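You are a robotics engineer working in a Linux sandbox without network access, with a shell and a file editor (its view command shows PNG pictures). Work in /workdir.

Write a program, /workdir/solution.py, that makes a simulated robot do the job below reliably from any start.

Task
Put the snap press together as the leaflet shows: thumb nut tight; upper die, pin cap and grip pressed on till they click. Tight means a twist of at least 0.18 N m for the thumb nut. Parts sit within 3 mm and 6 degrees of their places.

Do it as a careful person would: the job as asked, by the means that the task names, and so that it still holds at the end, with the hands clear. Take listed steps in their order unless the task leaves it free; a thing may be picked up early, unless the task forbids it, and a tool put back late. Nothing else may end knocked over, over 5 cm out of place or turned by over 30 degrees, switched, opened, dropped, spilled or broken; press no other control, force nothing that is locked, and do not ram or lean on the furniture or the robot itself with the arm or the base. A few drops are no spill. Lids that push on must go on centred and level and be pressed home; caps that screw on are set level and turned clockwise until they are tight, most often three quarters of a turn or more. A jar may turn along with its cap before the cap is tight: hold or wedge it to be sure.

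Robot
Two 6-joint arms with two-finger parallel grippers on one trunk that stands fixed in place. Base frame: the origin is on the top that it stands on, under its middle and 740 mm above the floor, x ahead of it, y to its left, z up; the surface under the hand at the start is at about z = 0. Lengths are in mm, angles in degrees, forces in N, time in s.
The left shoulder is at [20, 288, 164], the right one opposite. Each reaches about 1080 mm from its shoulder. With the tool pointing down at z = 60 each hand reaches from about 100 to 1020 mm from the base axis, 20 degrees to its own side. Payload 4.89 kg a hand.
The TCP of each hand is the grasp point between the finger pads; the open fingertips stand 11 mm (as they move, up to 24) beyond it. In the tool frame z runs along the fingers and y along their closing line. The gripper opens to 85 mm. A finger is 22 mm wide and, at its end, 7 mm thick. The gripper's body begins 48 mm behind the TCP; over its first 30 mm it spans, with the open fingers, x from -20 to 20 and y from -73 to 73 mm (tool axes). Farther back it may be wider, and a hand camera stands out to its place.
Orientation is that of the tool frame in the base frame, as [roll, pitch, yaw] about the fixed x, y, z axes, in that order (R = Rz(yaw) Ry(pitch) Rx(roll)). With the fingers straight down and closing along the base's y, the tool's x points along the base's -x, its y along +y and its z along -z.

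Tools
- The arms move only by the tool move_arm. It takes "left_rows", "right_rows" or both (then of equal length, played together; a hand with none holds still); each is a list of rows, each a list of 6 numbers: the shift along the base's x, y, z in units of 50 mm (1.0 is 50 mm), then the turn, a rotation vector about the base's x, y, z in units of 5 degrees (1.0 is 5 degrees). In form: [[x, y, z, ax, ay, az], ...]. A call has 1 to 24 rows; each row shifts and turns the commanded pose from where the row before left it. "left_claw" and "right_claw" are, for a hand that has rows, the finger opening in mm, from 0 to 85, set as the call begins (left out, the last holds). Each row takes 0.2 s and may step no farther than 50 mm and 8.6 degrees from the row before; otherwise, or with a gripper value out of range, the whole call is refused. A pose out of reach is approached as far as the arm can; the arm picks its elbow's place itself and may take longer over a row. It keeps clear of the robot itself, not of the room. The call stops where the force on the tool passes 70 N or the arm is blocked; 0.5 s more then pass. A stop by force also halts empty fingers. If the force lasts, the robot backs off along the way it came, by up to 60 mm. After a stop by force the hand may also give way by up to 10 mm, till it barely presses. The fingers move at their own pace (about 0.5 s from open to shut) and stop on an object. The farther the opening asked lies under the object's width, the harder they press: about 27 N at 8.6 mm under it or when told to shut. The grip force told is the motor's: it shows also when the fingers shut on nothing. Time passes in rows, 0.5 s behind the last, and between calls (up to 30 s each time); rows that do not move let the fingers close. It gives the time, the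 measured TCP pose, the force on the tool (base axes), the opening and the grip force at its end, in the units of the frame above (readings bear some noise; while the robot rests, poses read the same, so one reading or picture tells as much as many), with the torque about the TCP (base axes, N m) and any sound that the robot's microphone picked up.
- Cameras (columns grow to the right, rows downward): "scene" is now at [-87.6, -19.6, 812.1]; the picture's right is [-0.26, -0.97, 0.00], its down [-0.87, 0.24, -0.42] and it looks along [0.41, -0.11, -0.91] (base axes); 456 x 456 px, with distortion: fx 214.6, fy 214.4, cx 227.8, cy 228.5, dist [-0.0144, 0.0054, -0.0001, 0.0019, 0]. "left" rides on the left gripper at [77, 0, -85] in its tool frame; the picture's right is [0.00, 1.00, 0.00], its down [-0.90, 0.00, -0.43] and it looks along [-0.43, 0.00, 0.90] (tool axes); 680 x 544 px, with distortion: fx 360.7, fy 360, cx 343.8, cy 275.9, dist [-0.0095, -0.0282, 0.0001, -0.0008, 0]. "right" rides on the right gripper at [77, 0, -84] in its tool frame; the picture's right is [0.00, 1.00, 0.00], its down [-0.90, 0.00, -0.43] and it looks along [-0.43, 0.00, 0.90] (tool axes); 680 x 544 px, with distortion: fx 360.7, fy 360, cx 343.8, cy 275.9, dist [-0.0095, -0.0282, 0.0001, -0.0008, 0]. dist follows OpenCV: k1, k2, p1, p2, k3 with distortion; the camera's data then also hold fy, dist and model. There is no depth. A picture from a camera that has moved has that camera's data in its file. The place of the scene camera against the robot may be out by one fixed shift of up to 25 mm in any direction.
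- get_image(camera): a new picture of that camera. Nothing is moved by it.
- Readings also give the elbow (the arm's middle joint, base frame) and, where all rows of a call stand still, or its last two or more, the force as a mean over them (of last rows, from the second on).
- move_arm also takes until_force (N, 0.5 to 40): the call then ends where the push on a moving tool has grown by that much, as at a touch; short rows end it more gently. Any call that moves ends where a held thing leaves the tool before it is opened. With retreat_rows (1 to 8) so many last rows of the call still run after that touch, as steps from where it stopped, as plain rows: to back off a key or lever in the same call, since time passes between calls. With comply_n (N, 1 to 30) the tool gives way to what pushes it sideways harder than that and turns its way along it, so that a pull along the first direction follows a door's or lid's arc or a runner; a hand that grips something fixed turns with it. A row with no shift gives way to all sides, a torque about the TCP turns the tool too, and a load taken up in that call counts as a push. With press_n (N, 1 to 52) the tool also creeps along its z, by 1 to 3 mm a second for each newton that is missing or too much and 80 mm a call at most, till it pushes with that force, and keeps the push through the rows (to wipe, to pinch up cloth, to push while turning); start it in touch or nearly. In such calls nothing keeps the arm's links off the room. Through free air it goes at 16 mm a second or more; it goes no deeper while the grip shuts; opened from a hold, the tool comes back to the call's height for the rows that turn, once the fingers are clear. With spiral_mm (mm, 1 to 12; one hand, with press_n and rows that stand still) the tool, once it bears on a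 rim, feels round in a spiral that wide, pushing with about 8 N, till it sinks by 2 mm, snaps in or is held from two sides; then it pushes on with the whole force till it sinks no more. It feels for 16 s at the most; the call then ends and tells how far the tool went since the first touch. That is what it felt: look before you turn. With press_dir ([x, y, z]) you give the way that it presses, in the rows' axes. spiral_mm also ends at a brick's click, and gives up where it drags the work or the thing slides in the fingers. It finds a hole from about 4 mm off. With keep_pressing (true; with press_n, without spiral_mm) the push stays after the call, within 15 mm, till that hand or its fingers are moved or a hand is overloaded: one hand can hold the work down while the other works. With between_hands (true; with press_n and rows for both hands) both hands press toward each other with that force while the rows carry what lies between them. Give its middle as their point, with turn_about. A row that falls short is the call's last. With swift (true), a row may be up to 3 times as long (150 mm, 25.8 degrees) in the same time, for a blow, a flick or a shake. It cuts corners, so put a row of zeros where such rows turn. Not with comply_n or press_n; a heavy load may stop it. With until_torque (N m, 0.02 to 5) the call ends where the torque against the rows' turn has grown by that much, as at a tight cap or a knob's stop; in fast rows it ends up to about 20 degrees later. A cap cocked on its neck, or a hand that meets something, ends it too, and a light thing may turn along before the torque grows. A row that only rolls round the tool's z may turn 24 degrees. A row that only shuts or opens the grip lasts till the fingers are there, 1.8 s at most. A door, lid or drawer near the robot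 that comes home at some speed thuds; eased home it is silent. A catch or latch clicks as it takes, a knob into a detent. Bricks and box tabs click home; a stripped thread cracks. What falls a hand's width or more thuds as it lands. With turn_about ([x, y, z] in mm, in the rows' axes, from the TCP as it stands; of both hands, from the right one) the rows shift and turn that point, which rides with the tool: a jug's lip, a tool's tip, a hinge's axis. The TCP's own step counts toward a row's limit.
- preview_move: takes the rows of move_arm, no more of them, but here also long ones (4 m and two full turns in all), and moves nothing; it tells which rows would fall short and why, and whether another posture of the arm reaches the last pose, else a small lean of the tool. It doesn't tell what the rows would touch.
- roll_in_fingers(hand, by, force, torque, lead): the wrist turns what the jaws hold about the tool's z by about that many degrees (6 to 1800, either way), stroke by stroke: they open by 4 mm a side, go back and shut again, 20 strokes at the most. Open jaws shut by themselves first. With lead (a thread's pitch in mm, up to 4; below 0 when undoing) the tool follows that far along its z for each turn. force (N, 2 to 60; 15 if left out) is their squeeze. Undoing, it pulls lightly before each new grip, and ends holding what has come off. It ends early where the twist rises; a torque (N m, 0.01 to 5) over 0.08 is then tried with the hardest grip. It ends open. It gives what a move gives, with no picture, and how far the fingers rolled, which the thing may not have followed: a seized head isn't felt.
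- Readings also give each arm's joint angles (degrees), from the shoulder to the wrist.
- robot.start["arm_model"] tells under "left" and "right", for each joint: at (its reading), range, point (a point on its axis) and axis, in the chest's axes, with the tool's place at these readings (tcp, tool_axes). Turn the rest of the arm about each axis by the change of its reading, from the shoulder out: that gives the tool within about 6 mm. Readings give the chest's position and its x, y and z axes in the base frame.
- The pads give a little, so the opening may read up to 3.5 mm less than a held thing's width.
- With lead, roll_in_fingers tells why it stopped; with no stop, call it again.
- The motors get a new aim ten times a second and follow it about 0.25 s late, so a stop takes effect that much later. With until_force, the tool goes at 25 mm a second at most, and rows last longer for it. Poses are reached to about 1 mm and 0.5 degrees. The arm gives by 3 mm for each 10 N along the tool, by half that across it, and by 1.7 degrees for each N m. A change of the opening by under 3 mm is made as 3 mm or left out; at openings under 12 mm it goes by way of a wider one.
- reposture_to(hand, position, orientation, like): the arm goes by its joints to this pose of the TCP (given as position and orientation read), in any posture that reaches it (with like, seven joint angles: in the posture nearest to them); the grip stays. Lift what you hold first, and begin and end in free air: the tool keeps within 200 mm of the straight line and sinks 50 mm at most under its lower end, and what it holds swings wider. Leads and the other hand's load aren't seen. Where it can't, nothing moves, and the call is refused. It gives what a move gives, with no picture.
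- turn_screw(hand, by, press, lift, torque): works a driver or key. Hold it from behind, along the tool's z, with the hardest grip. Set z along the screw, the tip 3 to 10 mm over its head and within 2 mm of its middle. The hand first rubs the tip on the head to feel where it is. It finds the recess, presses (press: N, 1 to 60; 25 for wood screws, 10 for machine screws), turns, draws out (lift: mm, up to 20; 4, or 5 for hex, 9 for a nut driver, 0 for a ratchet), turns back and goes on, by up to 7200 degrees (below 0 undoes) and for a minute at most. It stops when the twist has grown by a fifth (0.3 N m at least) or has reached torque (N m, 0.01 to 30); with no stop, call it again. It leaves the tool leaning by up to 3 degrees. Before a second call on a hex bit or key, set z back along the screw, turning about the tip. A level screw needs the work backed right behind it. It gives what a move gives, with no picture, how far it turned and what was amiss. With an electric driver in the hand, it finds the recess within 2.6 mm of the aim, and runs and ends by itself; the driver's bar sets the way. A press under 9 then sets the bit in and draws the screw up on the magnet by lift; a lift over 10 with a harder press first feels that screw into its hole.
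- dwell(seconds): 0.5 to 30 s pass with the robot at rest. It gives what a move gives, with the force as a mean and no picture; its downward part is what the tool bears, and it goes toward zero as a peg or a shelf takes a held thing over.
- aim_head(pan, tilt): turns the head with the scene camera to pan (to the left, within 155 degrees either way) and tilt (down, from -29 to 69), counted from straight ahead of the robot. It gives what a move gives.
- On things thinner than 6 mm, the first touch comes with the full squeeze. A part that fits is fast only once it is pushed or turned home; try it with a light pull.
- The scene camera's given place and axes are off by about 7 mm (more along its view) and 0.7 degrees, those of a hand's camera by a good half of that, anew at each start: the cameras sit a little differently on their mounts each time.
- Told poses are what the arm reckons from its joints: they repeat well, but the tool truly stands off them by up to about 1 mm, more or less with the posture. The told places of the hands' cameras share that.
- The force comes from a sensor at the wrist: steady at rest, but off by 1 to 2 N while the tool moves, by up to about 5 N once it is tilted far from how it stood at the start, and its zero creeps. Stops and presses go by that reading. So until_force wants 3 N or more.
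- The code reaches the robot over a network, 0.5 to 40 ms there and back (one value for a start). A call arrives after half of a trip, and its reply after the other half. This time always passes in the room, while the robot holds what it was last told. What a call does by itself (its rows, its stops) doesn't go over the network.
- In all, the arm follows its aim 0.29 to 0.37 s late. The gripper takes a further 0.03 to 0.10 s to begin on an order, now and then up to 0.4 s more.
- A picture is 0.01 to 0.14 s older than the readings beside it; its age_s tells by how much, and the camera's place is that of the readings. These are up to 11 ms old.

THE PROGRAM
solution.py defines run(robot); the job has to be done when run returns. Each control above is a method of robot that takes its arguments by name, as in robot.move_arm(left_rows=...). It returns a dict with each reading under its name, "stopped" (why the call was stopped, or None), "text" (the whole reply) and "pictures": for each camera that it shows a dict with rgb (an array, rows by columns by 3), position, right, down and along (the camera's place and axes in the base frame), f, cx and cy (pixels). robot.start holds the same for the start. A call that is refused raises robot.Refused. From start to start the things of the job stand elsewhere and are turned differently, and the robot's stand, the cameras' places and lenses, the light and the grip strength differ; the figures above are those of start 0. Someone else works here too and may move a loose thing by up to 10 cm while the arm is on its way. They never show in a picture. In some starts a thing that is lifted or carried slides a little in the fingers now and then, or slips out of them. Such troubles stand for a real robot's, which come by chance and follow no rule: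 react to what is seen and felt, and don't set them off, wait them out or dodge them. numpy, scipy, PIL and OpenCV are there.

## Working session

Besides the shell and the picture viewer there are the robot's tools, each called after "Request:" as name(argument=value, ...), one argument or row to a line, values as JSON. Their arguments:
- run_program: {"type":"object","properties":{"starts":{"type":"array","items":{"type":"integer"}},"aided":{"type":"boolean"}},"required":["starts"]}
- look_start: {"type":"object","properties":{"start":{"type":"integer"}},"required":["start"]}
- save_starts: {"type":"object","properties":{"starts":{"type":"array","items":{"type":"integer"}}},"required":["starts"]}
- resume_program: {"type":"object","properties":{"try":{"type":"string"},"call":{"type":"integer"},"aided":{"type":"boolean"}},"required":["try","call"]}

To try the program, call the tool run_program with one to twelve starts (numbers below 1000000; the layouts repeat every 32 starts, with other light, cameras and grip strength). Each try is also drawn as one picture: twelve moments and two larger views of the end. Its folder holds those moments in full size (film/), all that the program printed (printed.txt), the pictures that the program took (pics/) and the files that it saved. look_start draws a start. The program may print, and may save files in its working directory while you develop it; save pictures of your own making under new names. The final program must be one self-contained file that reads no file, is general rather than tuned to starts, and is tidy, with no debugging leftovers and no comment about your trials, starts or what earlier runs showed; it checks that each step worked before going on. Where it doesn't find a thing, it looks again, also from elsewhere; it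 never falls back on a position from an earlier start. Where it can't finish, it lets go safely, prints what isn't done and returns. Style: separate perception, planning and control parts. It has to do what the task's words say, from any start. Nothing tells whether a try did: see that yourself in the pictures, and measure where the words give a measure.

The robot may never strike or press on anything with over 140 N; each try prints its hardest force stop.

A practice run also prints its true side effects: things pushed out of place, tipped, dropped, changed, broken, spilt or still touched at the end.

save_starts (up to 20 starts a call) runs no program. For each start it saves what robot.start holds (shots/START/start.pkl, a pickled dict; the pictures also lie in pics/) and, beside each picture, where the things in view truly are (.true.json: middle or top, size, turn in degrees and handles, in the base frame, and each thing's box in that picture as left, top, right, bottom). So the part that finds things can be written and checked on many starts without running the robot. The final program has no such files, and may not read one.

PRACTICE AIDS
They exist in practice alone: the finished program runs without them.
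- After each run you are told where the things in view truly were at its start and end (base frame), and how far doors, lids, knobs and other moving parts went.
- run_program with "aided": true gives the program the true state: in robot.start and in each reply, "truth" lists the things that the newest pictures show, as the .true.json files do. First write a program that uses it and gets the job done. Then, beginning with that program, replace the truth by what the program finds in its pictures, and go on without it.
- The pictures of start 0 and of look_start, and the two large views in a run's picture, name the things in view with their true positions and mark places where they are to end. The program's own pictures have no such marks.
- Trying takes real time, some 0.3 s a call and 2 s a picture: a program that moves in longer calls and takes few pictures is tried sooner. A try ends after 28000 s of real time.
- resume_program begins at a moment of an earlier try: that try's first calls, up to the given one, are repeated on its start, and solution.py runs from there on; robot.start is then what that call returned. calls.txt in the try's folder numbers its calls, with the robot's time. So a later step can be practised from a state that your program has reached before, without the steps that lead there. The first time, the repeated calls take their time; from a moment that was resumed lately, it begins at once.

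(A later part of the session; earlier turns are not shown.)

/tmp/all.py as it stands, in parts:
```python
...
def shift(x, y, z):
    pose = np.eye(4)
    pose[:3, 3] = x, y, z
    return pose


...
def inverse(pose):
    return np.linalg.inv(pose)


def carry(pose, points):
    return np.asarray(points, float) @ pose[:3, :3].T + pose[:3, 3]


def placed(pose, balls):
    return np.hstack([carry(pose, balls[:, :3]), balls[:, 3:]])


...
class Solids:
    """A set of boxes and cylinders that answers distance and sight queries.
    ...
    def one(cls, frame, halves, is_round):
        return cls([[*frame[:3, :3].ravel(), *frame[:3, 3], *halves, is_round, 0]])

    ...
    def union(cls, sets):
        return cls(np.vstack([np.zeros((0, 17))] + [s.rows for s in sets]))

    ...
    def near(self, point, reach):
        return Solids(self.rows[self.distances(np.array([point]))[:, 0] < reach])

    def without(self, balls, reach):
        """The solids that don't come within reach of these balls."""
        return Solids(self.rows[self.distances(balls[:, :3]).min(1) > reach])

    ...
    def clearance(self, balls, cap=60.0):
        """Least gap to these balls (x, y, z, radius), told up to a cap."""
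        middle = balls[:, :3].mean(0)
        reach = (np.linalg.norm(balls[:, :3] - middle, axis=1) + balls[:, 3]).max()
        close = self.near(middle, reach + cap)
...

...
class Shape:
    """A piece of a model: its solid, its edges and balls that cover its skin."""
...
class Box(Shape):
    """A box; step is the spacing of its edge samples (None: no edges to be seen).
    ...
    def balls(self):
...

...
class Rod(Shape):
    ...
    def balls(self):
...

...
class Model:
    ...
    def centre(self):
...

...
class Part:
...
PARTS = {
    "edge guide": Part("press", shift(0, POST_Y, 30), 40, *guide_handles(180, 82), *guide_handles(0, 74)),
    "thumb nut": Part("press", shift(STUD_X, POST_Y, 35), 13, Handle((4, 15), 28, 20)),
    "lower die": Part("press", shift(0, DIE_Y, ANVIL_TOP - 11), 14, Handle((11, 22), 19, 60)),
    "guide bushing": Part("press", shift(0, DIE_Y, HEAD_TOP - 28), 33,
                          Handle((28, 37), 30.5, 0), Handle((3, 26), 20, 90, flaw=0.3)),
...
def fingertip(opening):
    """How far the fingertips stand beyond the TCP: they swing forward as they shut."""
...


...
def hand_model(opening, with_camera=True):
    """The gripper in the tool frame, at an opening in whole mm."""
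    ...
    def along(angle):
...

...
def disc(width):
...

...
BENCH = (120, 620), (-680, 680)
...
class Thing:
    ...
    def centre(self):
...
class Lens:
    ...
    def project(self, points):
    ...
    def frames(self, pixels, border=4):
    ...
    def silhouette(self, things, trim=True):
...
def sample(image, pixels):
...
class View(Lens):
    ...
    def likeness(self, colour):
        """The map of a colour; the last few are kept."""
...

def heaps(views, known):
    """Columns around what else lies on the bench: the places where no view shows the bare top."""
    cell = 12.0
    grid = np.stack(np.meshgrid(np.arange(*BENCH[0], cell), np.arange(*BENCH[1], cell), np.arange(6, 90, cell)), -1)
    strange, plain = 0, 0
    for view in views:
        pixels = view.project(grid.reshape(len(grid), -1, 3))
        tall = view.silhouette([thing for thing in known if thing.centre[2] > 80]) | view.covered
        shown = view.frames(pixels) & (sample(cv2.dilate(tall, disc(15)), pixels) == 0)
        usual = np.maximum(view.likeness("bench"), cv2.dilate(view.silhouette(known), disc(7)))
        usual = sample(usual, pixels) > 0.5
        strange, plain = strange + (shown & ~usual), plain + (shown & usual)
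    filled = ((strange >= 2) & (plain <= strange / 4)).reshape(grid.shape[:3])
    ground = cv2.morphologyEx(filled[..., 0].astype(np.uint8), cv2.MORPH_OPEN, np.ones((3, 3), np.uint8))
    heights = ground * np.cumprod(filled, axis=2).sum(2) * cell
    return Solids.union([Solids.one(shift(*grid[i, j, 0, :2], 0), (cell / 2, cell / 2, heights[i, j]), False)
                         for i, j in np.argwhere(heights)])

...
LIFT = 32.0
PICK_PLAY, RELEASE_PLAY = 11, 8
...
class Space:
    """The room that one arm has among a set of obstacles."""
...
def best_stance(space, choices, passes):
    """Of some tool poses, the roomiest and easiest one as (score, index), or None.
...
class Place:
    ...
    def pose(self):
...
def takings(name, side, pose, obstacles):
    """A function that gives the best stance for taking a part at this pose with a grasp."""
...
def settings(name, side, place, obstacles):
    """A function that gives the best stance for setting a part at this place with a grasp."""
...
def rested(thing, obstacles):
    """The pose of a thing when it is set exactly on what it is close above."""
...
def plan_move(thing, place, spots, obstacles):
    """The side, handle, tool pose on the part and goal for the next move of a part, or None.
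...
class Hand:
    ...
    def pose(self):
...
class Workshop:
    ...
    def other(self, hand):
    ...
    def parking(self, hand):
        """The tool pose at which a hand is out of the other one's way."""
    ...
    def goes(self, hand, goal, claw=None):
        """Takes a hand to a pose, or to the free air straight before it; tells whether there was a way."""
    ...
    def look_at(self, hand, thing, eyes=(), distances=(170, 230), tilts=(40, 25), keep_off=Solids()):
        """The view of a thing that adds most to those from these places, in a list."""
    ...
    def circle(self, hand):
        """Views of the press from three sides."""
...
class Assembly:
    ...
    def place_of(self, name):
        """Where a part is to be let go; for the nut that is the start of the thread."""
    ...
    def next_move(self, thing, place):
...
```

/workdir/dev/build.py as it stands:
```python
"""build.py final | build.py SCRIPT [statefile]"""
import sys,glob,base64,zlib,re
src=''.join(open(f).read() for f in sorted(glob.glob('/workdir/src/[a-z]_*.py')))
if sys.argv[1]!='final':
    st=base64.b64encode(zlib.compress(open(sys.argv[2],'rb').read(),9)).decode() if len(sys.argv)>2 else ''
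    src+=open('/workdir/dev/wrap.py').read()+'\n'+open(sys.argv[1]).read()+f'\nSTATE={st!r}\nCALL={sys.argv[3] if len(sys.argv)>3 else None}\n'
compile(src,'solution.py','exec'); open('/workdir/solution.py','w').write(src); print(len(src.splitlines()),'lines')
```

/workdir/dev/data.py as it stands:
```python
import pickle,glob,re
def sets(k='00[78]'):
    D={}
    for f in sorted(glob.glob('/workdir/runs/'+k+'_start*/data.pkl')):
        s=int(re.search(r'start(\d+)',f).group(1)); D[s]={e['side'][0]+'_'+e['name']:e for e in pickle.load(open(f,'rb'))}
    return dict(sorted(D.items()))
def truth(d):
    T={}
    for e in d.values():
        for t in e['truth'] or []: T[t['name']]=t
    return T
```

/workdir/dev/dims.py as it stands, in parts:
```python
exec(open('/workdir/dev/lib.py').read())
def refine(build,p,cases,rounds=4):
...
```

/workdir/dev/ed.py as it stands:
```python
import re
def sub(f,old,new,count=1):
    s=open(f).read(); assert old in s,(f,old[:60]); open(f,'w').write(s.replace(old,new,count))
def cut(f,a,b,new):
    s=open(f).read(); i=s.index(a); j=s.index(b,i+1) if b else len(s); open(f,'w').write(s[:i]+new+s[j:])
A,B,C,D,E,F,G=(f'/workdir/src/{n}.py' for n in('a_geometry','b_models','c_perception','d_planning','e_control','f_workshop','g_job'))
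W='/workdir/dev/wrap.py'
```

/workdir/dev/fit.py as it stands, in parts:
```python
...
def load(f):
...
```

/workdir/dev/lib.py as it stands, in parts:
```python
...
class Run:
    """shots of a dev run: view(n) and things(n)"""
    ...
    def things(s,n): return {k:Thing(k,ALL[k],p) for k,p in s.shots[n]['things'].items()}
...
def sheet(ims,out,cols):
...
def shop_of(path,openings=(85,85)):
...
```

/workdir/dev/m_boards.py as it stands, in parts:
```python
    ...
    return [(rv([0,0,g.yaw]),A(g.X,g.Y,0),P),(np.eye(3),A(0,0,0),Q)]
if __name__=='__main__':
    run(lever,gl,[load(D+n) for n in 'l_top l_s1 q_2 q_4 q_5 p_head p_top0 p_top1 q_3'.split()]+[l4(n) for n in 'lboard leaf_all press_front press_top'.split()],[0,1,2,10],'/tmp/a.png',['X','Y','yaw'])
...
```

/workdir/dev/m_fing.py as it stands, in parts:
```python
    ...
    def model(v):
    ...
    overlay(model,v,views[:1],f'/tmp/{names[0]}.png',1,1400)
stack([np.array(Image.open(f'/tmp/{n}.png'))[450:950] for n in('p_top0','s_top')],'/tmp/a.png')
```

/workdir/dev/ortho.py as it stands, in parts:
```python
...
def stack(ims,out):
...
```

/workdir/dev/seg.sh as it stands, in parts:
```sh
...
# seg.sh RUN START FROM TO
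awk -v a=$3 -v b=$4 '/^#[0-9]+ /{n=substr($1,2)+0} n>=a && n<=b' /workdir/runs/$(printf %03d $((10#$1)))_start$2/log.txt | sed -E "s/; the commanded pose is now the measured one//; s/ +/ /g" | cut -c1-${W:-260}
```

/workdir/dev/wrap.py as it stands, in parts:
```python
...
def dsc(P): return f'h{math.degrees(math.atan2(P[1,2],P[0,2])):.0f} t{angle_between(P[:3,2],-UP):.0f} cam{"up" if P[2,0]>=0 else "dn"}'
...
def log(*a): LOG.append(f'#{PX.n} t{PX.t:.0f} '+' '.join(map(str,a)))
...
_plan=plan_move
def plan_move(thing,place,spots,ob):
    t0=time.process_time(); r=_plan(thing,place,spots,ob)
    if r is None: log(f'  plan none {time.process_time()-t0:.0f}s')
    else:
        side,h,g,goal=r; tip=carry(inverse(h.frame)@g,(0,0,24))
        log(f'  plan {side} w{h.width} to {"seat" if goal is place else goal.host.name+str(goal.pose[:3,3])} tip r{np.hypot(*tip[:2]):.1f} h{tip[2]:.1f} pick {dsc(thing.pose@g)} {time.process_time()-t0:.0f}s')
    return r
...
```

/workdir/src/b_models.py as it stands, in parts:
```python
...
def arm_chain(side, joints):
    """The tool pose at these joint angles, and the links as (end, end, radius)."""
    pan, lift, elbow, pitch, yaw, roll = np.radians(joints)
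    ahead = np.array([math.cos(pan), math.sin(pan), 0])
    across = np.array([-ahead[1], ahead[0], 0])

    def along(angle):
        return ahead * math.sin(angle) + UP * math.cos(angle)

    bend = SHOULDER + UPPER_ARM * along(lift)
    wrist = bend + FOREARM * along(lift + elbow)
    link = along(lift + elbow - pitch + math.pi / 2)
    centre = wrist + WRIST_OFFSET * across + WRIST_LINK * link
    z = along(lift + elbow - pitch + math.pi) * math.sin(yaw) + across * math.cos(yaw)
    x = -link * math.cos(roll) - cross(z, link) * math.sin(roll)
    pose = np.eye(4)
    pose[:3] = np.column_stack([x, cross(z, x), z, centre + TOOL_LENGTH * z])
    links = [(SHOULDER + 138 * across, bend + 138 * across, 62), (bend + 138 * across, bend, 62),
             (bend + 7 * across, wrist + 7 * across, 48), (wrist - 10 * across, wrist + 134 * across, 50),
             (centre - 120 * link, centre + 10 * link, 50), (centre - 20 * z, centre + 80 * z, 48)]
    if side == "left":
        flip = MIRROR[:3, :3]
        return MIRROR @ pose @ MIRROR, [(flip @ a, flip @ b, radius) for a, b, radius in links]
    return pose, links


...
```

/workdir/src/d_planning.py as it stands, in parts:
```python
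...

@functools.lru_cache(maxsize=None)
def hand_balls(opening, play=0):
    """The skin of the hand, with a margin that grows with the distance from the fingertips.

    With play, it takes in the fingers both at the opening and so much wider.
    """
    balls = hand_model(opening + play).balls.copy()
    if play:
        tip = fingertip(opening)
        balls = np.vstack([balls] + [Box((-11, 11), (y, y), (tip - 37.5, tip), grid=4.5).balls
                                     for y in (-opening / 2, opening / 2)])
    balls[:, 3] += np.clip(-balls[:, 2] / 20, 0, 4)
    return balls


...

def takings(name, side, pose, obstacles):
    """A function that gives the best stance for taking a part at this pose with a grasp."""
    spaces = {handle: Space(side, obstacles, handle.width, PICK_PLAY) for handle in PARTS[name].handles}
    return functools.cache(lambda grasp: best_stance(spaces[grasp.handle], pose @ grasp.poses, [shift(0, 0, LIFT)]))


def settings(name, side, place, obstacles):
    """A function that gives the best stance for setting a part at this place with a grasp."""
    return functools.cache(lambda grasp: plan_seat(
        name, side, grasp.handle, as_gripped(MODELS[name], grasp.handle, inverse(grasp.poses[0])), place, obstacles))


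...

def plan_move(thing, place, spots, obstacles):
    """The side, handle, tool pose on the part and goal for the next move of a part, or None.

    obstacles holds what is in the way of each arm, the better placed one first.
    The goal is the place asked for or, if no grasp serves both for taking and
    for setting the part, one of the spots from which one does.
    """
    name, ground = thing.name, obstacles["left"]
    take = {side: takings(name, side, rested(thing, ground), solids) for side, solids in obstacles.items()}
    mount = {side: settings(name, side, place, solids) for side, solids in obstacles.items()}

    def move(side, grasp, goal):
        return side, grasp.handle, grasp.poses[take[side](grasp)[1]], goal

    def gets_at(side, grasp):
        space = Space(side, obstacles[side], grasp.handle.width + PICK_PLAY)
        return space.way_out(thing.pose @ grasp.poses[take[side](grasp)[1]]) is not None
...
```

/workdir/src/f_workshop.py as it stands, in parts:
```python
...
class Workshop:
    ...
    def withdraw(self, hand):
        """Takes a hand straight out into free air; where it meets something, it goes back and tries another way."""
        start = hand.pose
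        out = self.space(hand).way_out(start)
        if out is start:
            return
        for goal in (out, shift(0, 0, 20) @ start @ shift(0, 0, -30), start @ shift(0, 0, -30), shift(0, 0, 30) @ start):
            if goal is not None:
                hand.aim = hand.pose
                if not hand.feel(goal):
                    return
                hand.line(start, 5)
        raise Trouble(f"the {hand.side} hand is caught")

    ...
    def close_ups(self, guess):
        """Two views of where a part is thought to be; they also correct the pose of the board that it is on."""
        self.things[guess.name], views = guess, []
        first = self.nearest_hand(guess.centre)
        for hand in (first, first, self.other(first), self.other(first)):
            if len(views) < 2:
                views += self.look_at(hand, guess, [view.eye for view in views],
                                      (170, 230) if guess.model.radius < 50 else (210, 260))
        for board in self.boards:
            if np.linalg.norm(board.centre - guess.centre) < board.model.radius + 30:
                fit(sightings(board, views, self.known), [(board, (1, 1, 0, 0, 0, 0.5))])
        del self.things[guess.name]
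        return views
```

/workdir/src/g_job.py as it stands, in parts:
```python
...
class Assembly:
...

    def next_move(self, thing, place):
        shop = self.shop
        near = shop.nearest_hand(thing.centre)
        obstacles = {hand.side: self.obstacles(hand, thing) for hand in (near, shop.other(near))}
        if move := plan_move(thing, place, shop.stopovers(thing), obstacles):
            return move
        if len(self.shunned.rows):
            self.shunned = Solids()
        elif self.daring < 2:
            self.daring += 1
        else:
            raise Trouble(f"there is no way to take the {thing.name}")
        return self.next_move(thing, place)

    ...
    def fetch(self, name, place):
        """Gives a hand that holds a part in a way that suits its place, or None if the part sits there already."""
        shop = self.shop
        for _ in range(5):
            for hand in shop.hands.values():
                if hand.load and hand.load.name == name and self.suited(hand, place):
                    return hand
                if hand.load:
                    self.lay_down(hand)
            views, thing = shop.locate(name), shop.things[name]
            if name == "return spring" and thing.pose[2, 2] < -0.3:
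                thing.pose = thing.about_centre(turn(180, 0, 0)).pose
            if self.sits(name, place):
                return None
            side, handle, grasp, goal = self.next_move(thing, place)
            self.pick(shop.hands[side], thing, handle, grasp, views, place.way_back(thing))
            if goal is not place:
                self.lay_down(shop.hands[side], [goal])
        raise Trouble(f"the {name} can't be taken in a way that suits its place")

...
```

```bash
cd /workdir; cat > /tmp/t100.py <<'E'
import json,glob,numpy as np
for s in range(32):
    T={}
    for f in glob.glob(f'/workdir/shots/{s}/**/*.true.json',recursive=True):
        d=json.load(open(f))
        for t in (d if isinstance(d,list) else d.get('things',d)):
            T[t['name']]=t
    c=lambda t: np.array(t['centre'])
    y0=c(T['press frame'])[1]
    out=[]
    for n in ('edge guide','thumb nut','guide bushing','return spring','pin cap','lever grip'):
        if n in T and abs(c(T[n])[1]-y0)>375: out.append(f'{n} ({c(T[n])[0]:.0f},{c(T[n])[1]-y0:.0f},{c(T[n])[2]:.0f})')
    print(s,round(y0),out)
E
python3 /tmp/t100.py; sed -n '/^class Solids/,/^class Shape/p' src/a_geometry.py
```

```text
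0 -120 []
1 -20 ['lever grip (252,-427,12)']
2 -70 []
3 30 ['lever grip (373,-397,19)']
4 30 ['lever grip (259,-398,16)']
5 30 ['lever grip (316,-429,12)']
6 -20 ['lever grip (319,-401,17)']
7 30 ['lever grip (314,-431,12)']
8 -20 ['pin cap (314,-379,15)', 'lever grip (361,-408,12)']
9 -120 []
10 -20 ['lever grip (329,-432,12)']
11 -70 []
12 30 ['pin cap (301,-408,7)', 'lever grip (251,-425,12)']
13 -120 ['lever grip (336,-449,12)']
14 30 []
15 30 []
16 30 ['lever grip (281,-430,12)']
17 -70 ['lever grip (346,-403,17)']
18 30 ['edge guide (339,-405,15)']
19 30 ['lever grip (319,-420,16)']
20 30 ['lever grip (354,-435,12)']
21 -120 ['lever grip (311,-390,17)']
22 30 ['pin cap (362,-399,7)']
23 30 []
24 -70 ['lever grip (364,-454,12)']
25 30 ['lever grip (275,-378,19)']
26 30 ['pin cap (390,-382,15)', 'lever grip (274,-415,15)']
27 -20 ['lever grip (305,-397,17)']
28 -20 []
29 -70 []
30 30 ['lever grip (254,-376,19)']
31 30 []
class Solids:
    """A set of boxes and cylinders that answers distance and sight queries.

    A row holds a frame (9 + 3 numbers), half sizes (3), whether it is round,
    and a margin that is added to distances from it.
    """

    def __init__(self, rows=()):
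        self.rows = np.array(rows, float).reshape(-1, 17)
        self.axes = self.rows[:, :9].reshape(-1, 3, 3)
        self.centres = self.rows[:, 9:12]
        self.halves = self.rows[:, 12:15]
        self.round = self.rows[:, 15] > 0
        self.margins = self.rows[:, 16]

    @classmethod
    def one(cls, frame, halves, is_round):
        return cls([[*frame[:3, :3].ravel(), *frame[:3, 3], *halves, is_round, 0]])

    @classmethod
    def union(cls, sets):
        return cls(np.vstack([np.zeros((0, 17))] + [s.rows for s in sets]))

    def __add__(self, other):
        return Solids.union([self, other])

    def moved(self, pose, margin=0.0):
        rows = self.rows.copy()
        rows[:, :9] = (pose[:3, :3] @ self.axes).reshape(-1, 9)
        rows[:, 9:12] = carry(pose, self.centres)
        rows[:, 16] += margin
        return Solids(rows)

    def grown(self, by):
        rows = self.rows.copy()
        rows[:, 12:15] += by
        return Solids(rows)

    def near(self, point, reach):
        return Solids(self.rows[self.distances(np.array([point]))[:, 0] < reach])

    def without(self, balls, reach):
        """The solids that don't come within reach of these balls."""
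        return Solids(self.rows[self.distances(balls[:, :3]).min(1) > reach])

    def above(self, height):
        return Solids(self.rows[self.centres[:, 2] + (np.abs(self.axes[:, 2]) * self.halves).sum(1) > height])

    def in_line(self, point, eye, reach):
        """The solids that may stand between the eye and what lies within reach of a point."""
        way = point - eye
        shares = np.clip((self.centres - eye) @ way / (way @ way), 0, 1)
        aside = np.linalg.norm(self.centres - eye - shares[:, None] * way, axis=1)
        return Solids(self.rows[aside < reach + np.linalg.norm(self.halves, axis=1)])

    def local(self, points):
        """The x, y and z of every point in every solid's frame."""
        axes = self.axes.transpose(2, 0, 1)
        return axes @ points.T - (axes * self.centres).sum(2, keepdims=True)

    def distances(self, points):
        """Signed distance of every point from every solid."""
        x, y, z = np.abs(self.local(points))
        x[self.round], y[self.round] = np.sqrt(x[self.round] ** 2 + y[self.round] ** 2), -1e6
        x, y, z = (values - half[:, None] for values, half in zip((x, y, z), self.halves.T))
        outside = np.sqrt(np.maximum(x, 0) ** 2 + np.maximum(y, 0) ** 2 + np.maximum(z, 0) ** 2)
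        return outside + np.minimum(np.maximum(np.maximum(x, y), z), 0) + self.margins[:, None]

    def clearance(self, balls, cap=60.0):
        """Least gap to these balls (x, y, z, radius), told up to a cap."""
        middle = balls[:, :3].mean(0)
        reach = (np.linalg.norm(balls[:, :3] - middle, axis=1) + balls[:, 3]).max()
        close = self.near(middle, reach + cap)
        return (close.distances(balls[:, :3]) - balls[:, 3]).min(initial=cap)

    def hide(self, points, eye):
        """Which points lie behind a solid as seen from the eye."""
        start = self.local(points)
        ray = self.local(np.array([eye])) - start
        ray[np.abs(ray) < 1e-9] = 1e-9
        halves = self.halves.T[..., None] - 0.15
        first, second = (-halves - start) / ray, (halves - start) / ray
        enter, leave = np.minimum(first, second), np.maximum(first, second)
        flat, slope = start[:2, self.round], ray[:2, self.round]
        a, b = (slope ** 2).sum(0), (slope * flat).sum(0)
        root = np.sqrt(np.maximum(b * b - a * ((flat ** 2).sum(0) - halves[0, self.round] ** 2), 0))
        enter[0, self.round], leave[0, self.round] = (-b - root) / a, (-b + root) / a
        enter, leave = enter.max(0), leave.min(0)
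        return ((leave > np.maximum(enter, 0)) & (enter < 1)).any(0)


class Shape:
```

```bash
cd /workdir; cat > /tmp/e2.py <<'E'
exec(open('/workdir/dev/ed.py').read())
cut(C,'def heaps(views, known):',None,'''def heaps(views, known, area=BENCH, cell=12.0):
    """Columns around what else lies on the bench: the places where no view shows the bare top."""
    grid = np.stack(np.meshgrid(*(np.arange(*span, cell) for span in (*area, (cell / 2, 90)))), -1)
    strange, plain = 0, 0
    for view in views:
        pixels = view.project(grid.reshape(len(grid), -1, 3))
        tall = view.silhouette([thing for thing in known if thing.centre[2] > 80]) | view.covered
        shown = view.frames(pixels) & (sample(cv2.dilate(tall, disc(15)), pixels) == 0)
        usual = np.maximum(view.likeness("bench"), cv2.dilate(view.silhouette(known), disc(7)))
        usual = sample(usual, pixels) > 0.5
        strange, plain = strange + (shown & ~usual), plain + (shown & usual)
    filled = ((strange >= 2) & (plain <= strange / 4)).reshape(grid.shape[:3])
    ground = cv2.morphologyEx(filled[..., 0].astype(np.uint8), cv2.MORPH_OPEN, np.ones((3, 3), np.uint8))
    heights = ground * np.cumprod(filled, axis=2).sum(2) * cell
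    return Solids.union([Solids.one(shift(*grid[i, j, 0, :2], 0), (cell / 2, cell / 2, heights[i, j]), False)
                         for i, j in np.argwhere(heights)])
''')
E
python3 /tmp/e2.py; cat > /tmp/t106.py <<'E'
exec(open('/workdir/dev/lib.py').read())
def case(k,name='lever grip'):
    R=Run(k); L=open(R.dir+'/log.txt').read().splitlines()
    i=[i for i,l in enumerate(L) if 'picked '+name+' op' in l]
    if not i: return
    i=i[0]; p=max(j for j in range(i) if '  plan ' in L[j]); n=int(L[p].split()[0][1:]); ns=[m for m in R.shots if m<=n][-2:]; fo=[m for m in R.shots if m>n][:2]
    sts=sorted(int(f.split('state')[-1][:-4]) for f in glob.glob(R.dir+'/state*.pkl')); j,s=shop_of(R.dir+f'/state{max(x for x in sts if x<n)}.pkl')
    s.things=R.things(fo[0]); 
    return R,[R.view(m) for m in ns],[R.view(m) for m in fo],j,s,s.things[name]
def draw(v,sol,col,im):
    for c,h in zip(sol.centres,sol.halves):
        p=v.project(np.array([[c[0]+a*h[0],c[1]+b*h[1],2] for a,b in((-1,-1),(1,-1),(1,1),(-1,1))]))
        cv2.polylines(im,[np.round(p).astype(np.int32)],True,col)
if __name__=='__main__':
  ims=[]
  for k in sys.argv[1:]:
    c=case(k)
    if not c: continue
    R,V,FO,j,s,g=c
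    d=s.clutter.clearance(g.balls); print(k,int(k.split('start')[1])%32,round(d,1),len(s.clutter.rows))
    if d>35: continue
    x,y,_=g.centre
    fine=heaps(V,s.known,((x-70,x+70),(y-70,y+70)),4.0)
    v=FO[0]; im=(255*np.clip(v.image,0,1)**.75).astype(np.uint8).copy(); draw(v,s.clutter.near(g.centre,90),(0,0,255),im); draw(v,fine,(0,255,0),im)
    cv2.putText(im,k,(150,80),0,.6,(0,255,255),2); ims.append(im[60:500,140:580])
  sheet(ims,'/tmp/a.png',4)
E
python3 /tmp/t106.py $(ls runs | grep -E "^04[457]")
```

```text
044_start102 6 25.7 518
044_start103 7 13.1 641
044_start107 11 60.0 566
044_start108 12 19.8 613
044_start109 13 18.7 386
044_start114 18 60.0 683
044_start119 23 60.0 590
044_start124 28 10.7 538
044_start127 31 60.0 659
045_start131 3 58.0 620
045_start132 4 45.6 659
045_start136 8 36.3 532
045_start137 9 60.0 507
045_start138 10 16.8 499
045_start142 14 60.0 650
045_start145 17 24.3 490
045_start157 29 60.0 574
045_start158 30 41.7 626
047_start193 1 7.1 508
047_start197 5 15.5 618
047_start207 15 13.0 615
047_start208 16 22.8 620
047_start211 19 20.3 592
047_start212 20 9.2 625
047_start213 21 31.0 418
047_start214 22 60.0 611
047_start216 24 10.2 530
```

View /tmp/a.png

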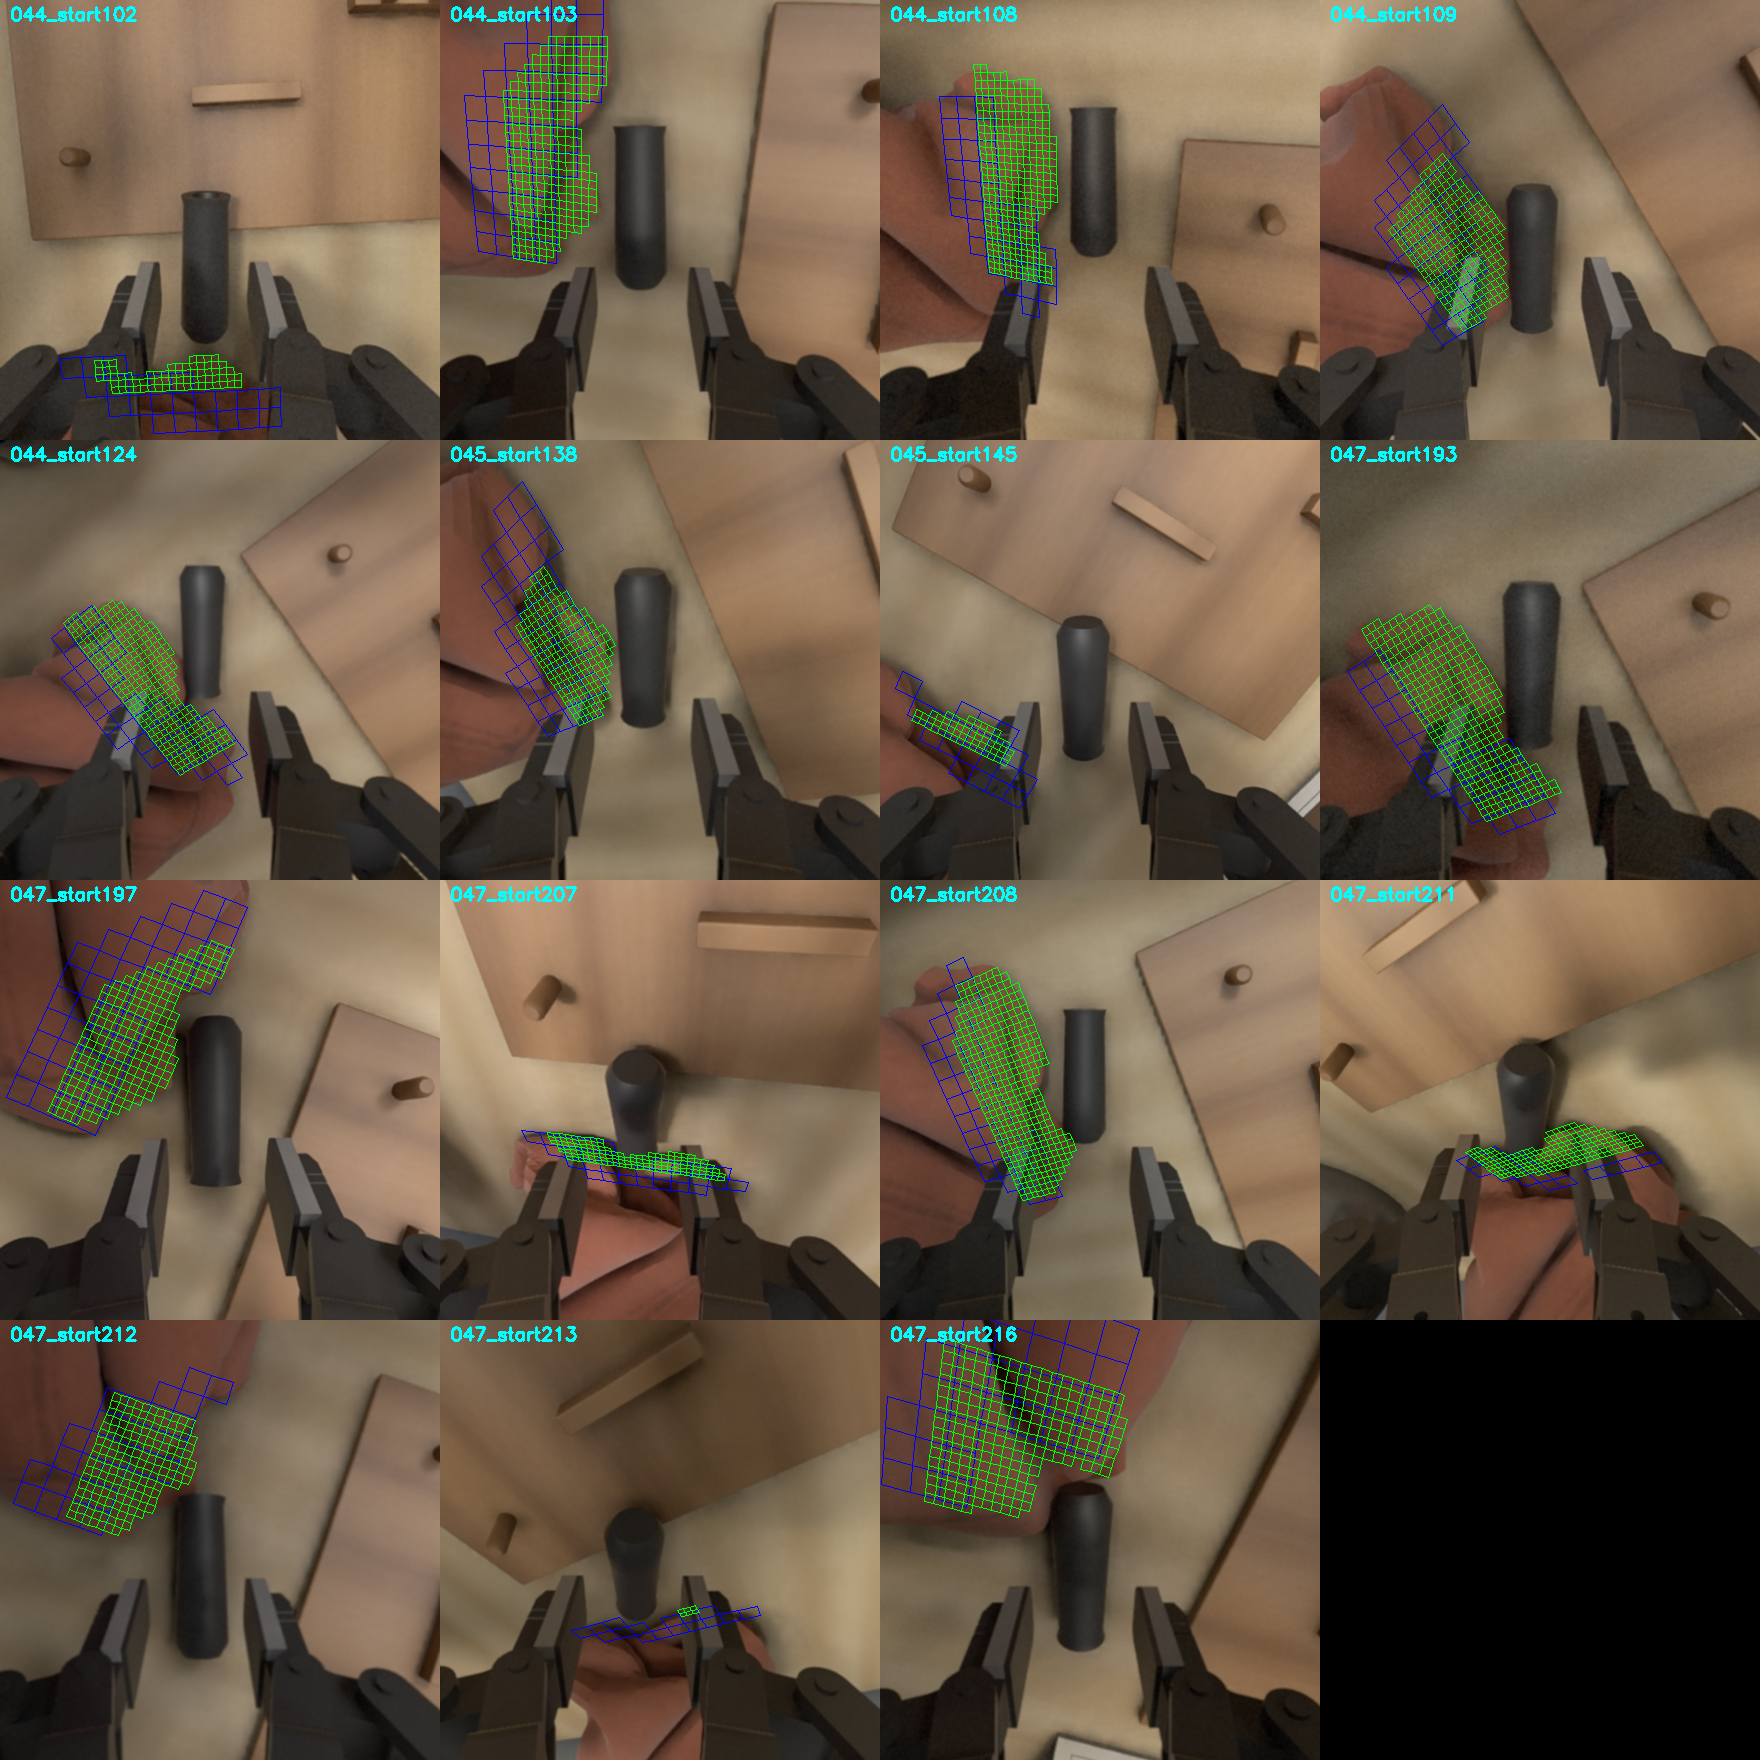

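```bash
cd /workdir; cat > /tmp/e3.py <<'E'
exec(open('/workdir/dev/ed.py').read())
sub(D,'''@functools.lru_cache(maxsize=None)
def hand_balls(opening, play=0):''','''def pad_balls(opening):
    """The faces of the finger pads."""
    tip = fingertip(opening)
    return np.vstack([Box((-11, 11), (y, y), (tip - 37.5, tip), grid=4.5).balls for y in (-opening / 2, opening / 2)])


@functools.lru_cache(maxsize=None)
def hand_balls(opening, play=0):''')
cut(D,'''    balls = hand_model(opening + play).balls.copy()''','''    balls[:, 3] += np.clip(-balls''','''    balls = np.vstack([hand_model(opening + play).balls, pad_balls(opening) if play else Shape.balls])
''')
cut(D,'def takings(','def settings(','''def takings(name, side, pose, obstacles, fringe=Solids()):
    """A function that gives the best stance for taking a part at this pose with a grasp.

    The fringe is what else lies by the part: the pads should keep away from it, so as not to pinch it too.
    """
    spaces = {handle: Space(side, obstacles, handle.width, PICK_PLAY) for handle in PARTS[name].handles}
    pads = {handle: pad_balls(handle.width + PICK_PLAY) for handle in spaces}

    @functools.cache
    def taking(grasp):
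        stance = best_stance(spaces[grasp.handle], pose @ grasp.poses, [shift(0, 0, LIFT)])
        if stance is None:
            return None
        room = fringe.clearance(placed(pose @ grasp.poses[stance[1]], pads[grasp.handle]), 12)
        return stance[0] - 0.12 * (12 - room), stance[1]

    return taking


''')
sub(D,'def plan_move(thing, place, spots, obstacles):','def plan_move(thing, fringe, place, spots, obstacles):')
sub(D,'takings(name, side, rested(thing, ground), solids) for','takings(name, side, rested(thing, ground), solids, fringe) for')
open(C,'a').write('''

def fringe_of(thing, views, known):
    """What else lies close by a thing, as finely as close views of it tell."""
    reach = thing.model.radius + 25
    return heaps(views, known, [(middle - reach, middle + reach) for middle in thing.centre[:2]], 4.0)
''')
sub(G,'def next_move(self, thing, place):','def next_move(self, thing, fringe, place):')
sub(G,'plan_move(thing, place, shop','plan_move(thing, fringe, place, shop')
sub(G,'return self.next_move(thing, place)','return self.next_move(thing, fringe, place)')
sub(G,'= self.next_move(thing, place)','= self.next_move(thing, fringe_of(thing, views, shop.known), place)')
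sub(W,'''def plan_move(thing,place,spots,ob):
    t0=time.process_time(); r=_plan(thing,place,spots,ob)''','''def plan_move(thing,fr,place,spots,ob):
    t0=time.process_time(); r=_plan(thing,fr,place,spots,ob)''')
sub(W,'''pick {dsc(thing.pose@g)} {time''','''pick {dsc(thing.pose@g)} fringe {len(fr.rows)} {fr.clearance(placed(thing.pose@g,pad_balls(h.width+PICK_PLAY)),30):.0f} {time''')
sub(B,'''(bend + 7 * across, wrist + 7 * across, 48), (wrist - 10 * across, wrist + 134 * across, 50),
''','''(bend + 7 * across, wrist + 7 * across + 30 * along(lift + elbow), 48),
             (wrist - 10 * across, wrist + 134 * across, 50),
''')
cut(F,'''        for hand in (first, first, self.other(first), self.other(first)):
            if len(views) < 2:''','''        for board in self.boards:
            if np''','''        for hand, alone in itertools.product((first, self.other(first)), (False, False, True, True)):
            if len(views) < 2:
                if alone:
                    self.goes(self.other(hand), self.parking(self.other(hand)))
                views += self.look_at(hand, guess, [view.eye for view in views],
                                      (170, 230) if guess.model.radius < 50 else (210, 260))
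''')
E
python3 /tmp/e3.py; cat > /tmp/t107.py <<'E'
exec(open('/tmp/t106.py').read().split("if __name__")[0])
ims=[]
for k in sys.argv[2:]:
    R,V,FO,j,s,g=case(k)
    s.clutter=s.clutter.without(g.balls,15); fr=fringe_of(g,V,s.known); place=j.place_of('lever grip')
    v=FO[0]; im=(255*np.clip(v.image,0,1)**.75).astype(np.uint8).copy(); draw(v,fr,(0,155,0),im)
    for f,col in ((Solids(),(255,0,0)),(fr,(0,255,255))):
        j.daring=0; t0=time.time(); side,h,gr,goal=j.next_move(g,f,place); P=g.pose@gr; pb=placed(P,pad_balls(h.width+PICK_PLAY))
        tip=carry(inverse(h.frame)@gr,(0,0,24))
        print(k,side,goal is place,f'r{np.hypot(*tip[:2]):.1f} h{tip[2]:.1f}',dsc(P),'room %.1f'%fr.clearance(pb,30),'%.0fs'%(time.time()-t0),flush=True)
        for q in v.project(pb[pb[:,2]<22,:3]): cv2.circle(im,tuple(np.round(q).astype(int).tolist()),1,col,-1)
    cv2.putText(im,k,(150,80),0,.6,(0,255,255),2); ims.append(im[60:500,140:580])
sheet(ims,sys.argv[1],5)
E
export OMP_NUM_THREADS=1; python3 /tmp/t107.py /tmp/a.png 047_start193 044_start103 044_start108 044_start109 044_start124 & python3 /tmp/t107.py /tmp/b.png 045_start138 047_start197 047_start208 047_start211 047_start216; wait; python3 -c "
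from PIL import Image; import numpy as np
Image.fromarray(np.vstack([np.array(Image.open(f'/tmp/{c}.png')) for c in 'ab'])).save('/tmp/a.png')"
```

```text
047_start193 right True r3.2 h34.6 h-168 t14 camup room -0.6 22s
045_start138 right True r1.8 h34.0 h-128 t22 camup room 6.2 25s
047_start193 right True r1.7 h58.6 h174 t23 camup room 10.4 31s
045_start138 right True r1.8 h34.0 h-128 t22 camup room 6.2 38s
044_start103 right True r3.2 h39.4 h-122 t16 camup room 7.8 11s
047_start197 right True r5.0 h36.9 h-154 t31 camup room 5.4 15s
044_start103 right True r3.2 h51.4 h-122 t16 camup room 8.5 29s
047_start197 right True r5.4 h30.0 h-152 t21 camup room 7.6 31s
044_start108 right True r1.8 h51.7 h-110 t21 camup room 9.2 28s
047_start208 right True r5.7 h39.0 h-152 t14 camup room 8.2 12s
047_start208 right True r3.2 h39.4 h-152 t14 camup room 8.7 21s
047_start211 right True r7.2 h35.9 h-148 t23 camdn room 19.6 0s
047_start211 right True r7.2 h35.9 h-148 t23 camdn room 19.6 0s
047_start216 right True r8.3 h40.0 h-166 t1 camup room 8.8 3s
047_start216 right True r8.3 h34.0 h-166 t1 camup room 13.2 5s
044_start108 right True r1.8 h51.7 h-110 t21 camup room 9.2 35s
044_start109 right True r1.8 h58.3 h-159 t21 camup room 2.6 27s
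044_start109 right True r1.8 h58.3 h-159 t21 camup room 2.6 28s
044_start124 right True r3.2 h34.6 h-178 t15 camup room 3.4 15s
044_start124 right True r1.8 h52.3 h-158 t23 camup room 14.3 19s
```

View /tmp/a.png

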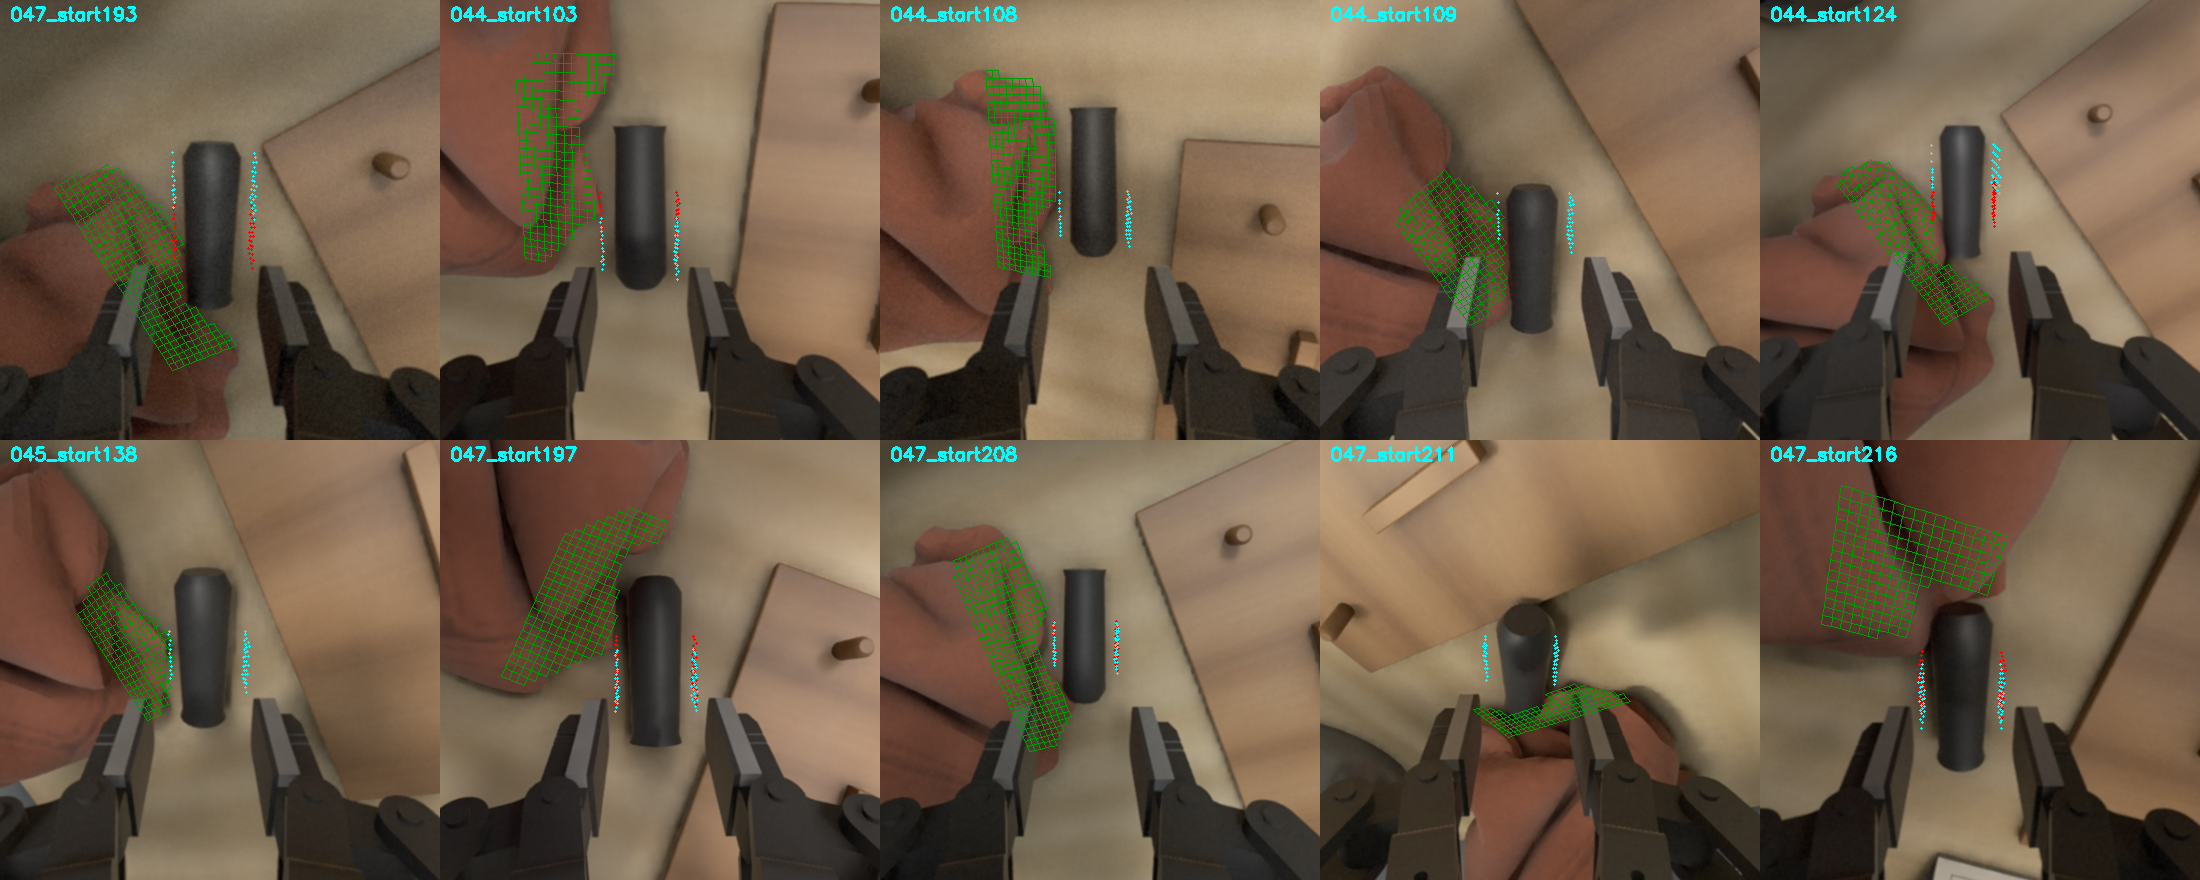

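```bash
cd /workdir; cat > dev/lint.py <<'E'
import ast,re,collections,glob
s=''.join(open(f).read() for f in sorted(glob.glob('/workdir/src/[a-z]_*.py')))
for f in sorted(glob.glob('/workdir/src/[a-z]_*.py')):
    for i,l in enumerate(open(f),1):
        if len(l.rstrip('\n'))>120: print('long',f,i,len(l)-1)
t=ast.parse(s); used=collections.Counter(); defs=[]
for n in ast.walk(t):
    if isinstance(n,ast.Name):
        if isinstance(n.ctx,ast.Load): used[n.id]+=1
        else: defs.append(n.id)
    elif isinstance(n,ast.Attribute):
        if isinstance(n.ctx,ast.Load): used[n.attr]+=1
        else: defs.append(n.attr)
    elif isinstance(n,(ast.FunctionDef,ast.ClassDef)): defs.append(n.name)
    elif isinstance(n,ast.alias): defs.append(n.asname or n.name)
print('unused',sorted({d for d in defs if not used[d] and not d.startswith('__') and d!='_'}))
for n in ast.walk(t):
    if isinstance(n,ast.FunctionDef):
        loads={m.id for m in ast.walk(n) if isinstance(m,ast.Name) and isinstance(m.ctx,ast.Load)}
        st={m.id for m in ast.walk(n) if isinstance(m,ast.Name) and not isinstance(m.ctx,ast.Load)}|{a.arg for a in n.args.args}
        u=st-loads-{'_','self','cls'}
        if u: print('local unused',n.name,u)
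E
python3 dev/lint.py; sed -n 1,135p src/a_geometry.py | sed -n 1,110p
```

```text
long /workdir/src/f_workshop.py 93 121
unused ['run']
local unused contour {'eye'}
"""Puts the snap press together as its leaflet shows.

Lengths are in mm, angles in degrees, forces in N.  A pose is a 4 x 4 matrix.
The file has five parts: geometry and models, perception, planning, control,
and the job itself.
"""
import collections
import copy
import functools
import itertools
import math
from dataclasses import dataclass, field, replace

import cv2
import numpy as np
from scipy.spatial.transform import Rotation


class Trouble(Exception):
    """A step went wrong in a way that another attempt may put right."""


# =============================================================================
# Geometry and models
# =============================================================================

SAME = np.eye(4)
UP = np.array([0.0, 0.0, 1.0])


def shift(x, y, z):
    pose = np.eye(4)
    pose[:3, 3] = x, y, z
    return pose


def turn(x, y, z):
    """The pose that turns by this rotation vector."""
    pose = np.eye(4)
    pose[:3, :3] = cv2.Rodrigues(np.radians(np.array([x, y, z], float)))[0]
    return pose


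def inverse(pose):
    return np.linalg.inv(pose)


def carry(pose, points):
    return np.asarray(points, float) @ pose[:3, :3].T + pose[:3, 3]


def placed(pose, balls):
    return np.hstack([carry(pose, balls[:, :3]), balls[:, 3:]])


def cross(a, b):
    return np.array([a[1] * b[2] - a[2] * b[1], a[2] * b[0] - a[0] * b[2], a[0] * b[1] - a[1] * b[0]])


def unit(vector):
    vector = np.asarray(vector, float)
    return vector / (np.linalg.norm(vector, axis=-1, keepdims=True) + 1e-12)


def rotation_vector(pose):
    return Rotation.from_matrix(pose[:3, :3]).as_rotvec(degrees=True)


def angle_between(a, b):
    return math.degrees(math.acos(np.clip(unit(a) @ unit(b), -1, 1)))


def pointing(axis):
    """The least turn that takes z to this direction."""
    hinge = cross(UP, unit(axis))
    hinge = unit(hinge) if np.linalg.norm(hinge) > 1e-9 else np.array([1.0, 0, 0])
    return turn(*hinge * angle_between(UP, axis))


def leaning(heading, tilt, roll=0):
    """A tool orientation: z points down, tilted towards the heading.

    With no roll the camera is on the upper side of the hand.
    """
    return turn(0, 0, heading) @ turn(0, -tilt, 0) @ turn(180, 0, 0) @ turn(0, 0, roll)


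def between(a, b, share):
    """The pose at this share of the straight way from a to b."""
    pose = turn(*share * rotation_vector(b @ inverse(a))) @ a
    pose[:3, 3] = a[:3, 3] + share * (b[:3, 3] - a[:3, 3])
    return pose


def spread(low, high, step):
    """Evenly spaced values from low to high, no more than a step apart."""
    return np.linspace(low, high, max(1, math.ceil(abs(high - low) / step - 1e-9)) + 1)


class Solids:
    """A set of boxes and cylinders that answers distance and sight queries.

    A row holds a frame (9 + 3 numbers), half sizes (3), whether it is round,
    and a margin that is added to distances from it.
    """

    def __init__(self, rows=()):
        self.rows = np.array(rows, float).reshape(-1, 17)
        self.axes = self.rows[:, :9].reshape(-1, 3, 3)
        self.centres = self.rows[:, 9:12]
```

```bash
cd /workdir; cat > /tmp/e4.py <<'E'
exec(open('/workdir/dev/ed.py').read())
sub(F,'''        start = hand.pose
        out = self.space''','''        start, back = hand.pose, hand.pose @ shift(0, 0, -30)
        out = self.space''')
sub(F,'''(out, shift(0, 0, 20) @ start @ shift(0, 0, -30), start @ shift(0, 0, -30), shift(0, 0, 30) @ start)''','''(out, shift(0, 0, 20) @ back, back, shift(0, 0, 30) @ start)''')
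E
python3 /tmp/e4.py; python3 dev/lint.py; cat dev/s/full.py; sed -i 's/^FAILS=\[\]; MAXFAIL=8/FAILS=[]; MAXFAIL=14/' dev/wrap.py; python3 dev/build.py dev/s/full.py; rm -rf /tmp/src_bak10; cp -r src /tmp/src_bak10; df -h /workdir | tail -1; free -m; ps aux | grep -c python
```

```text
unused ['run']
local unused contour {'eye'}
def script(job,shop):
    if 'press' not in shop.things: shop.survey(); mark('survey')
    else: job.recover()
    try: job.assemble(); job.stand_clear()
    finally: log('MOUNTED',len(shop.mounted)); job.shop.hands['left'].robot.get_image(camera='scene'); verdict()
2871 lines
/dev/vda        252G  4.7G   77G   6% /
               total        used        free      shared  buff/cache   available
Mem:            3984         400        3335          13         489        3584
Swap:              0           0           0
2
```

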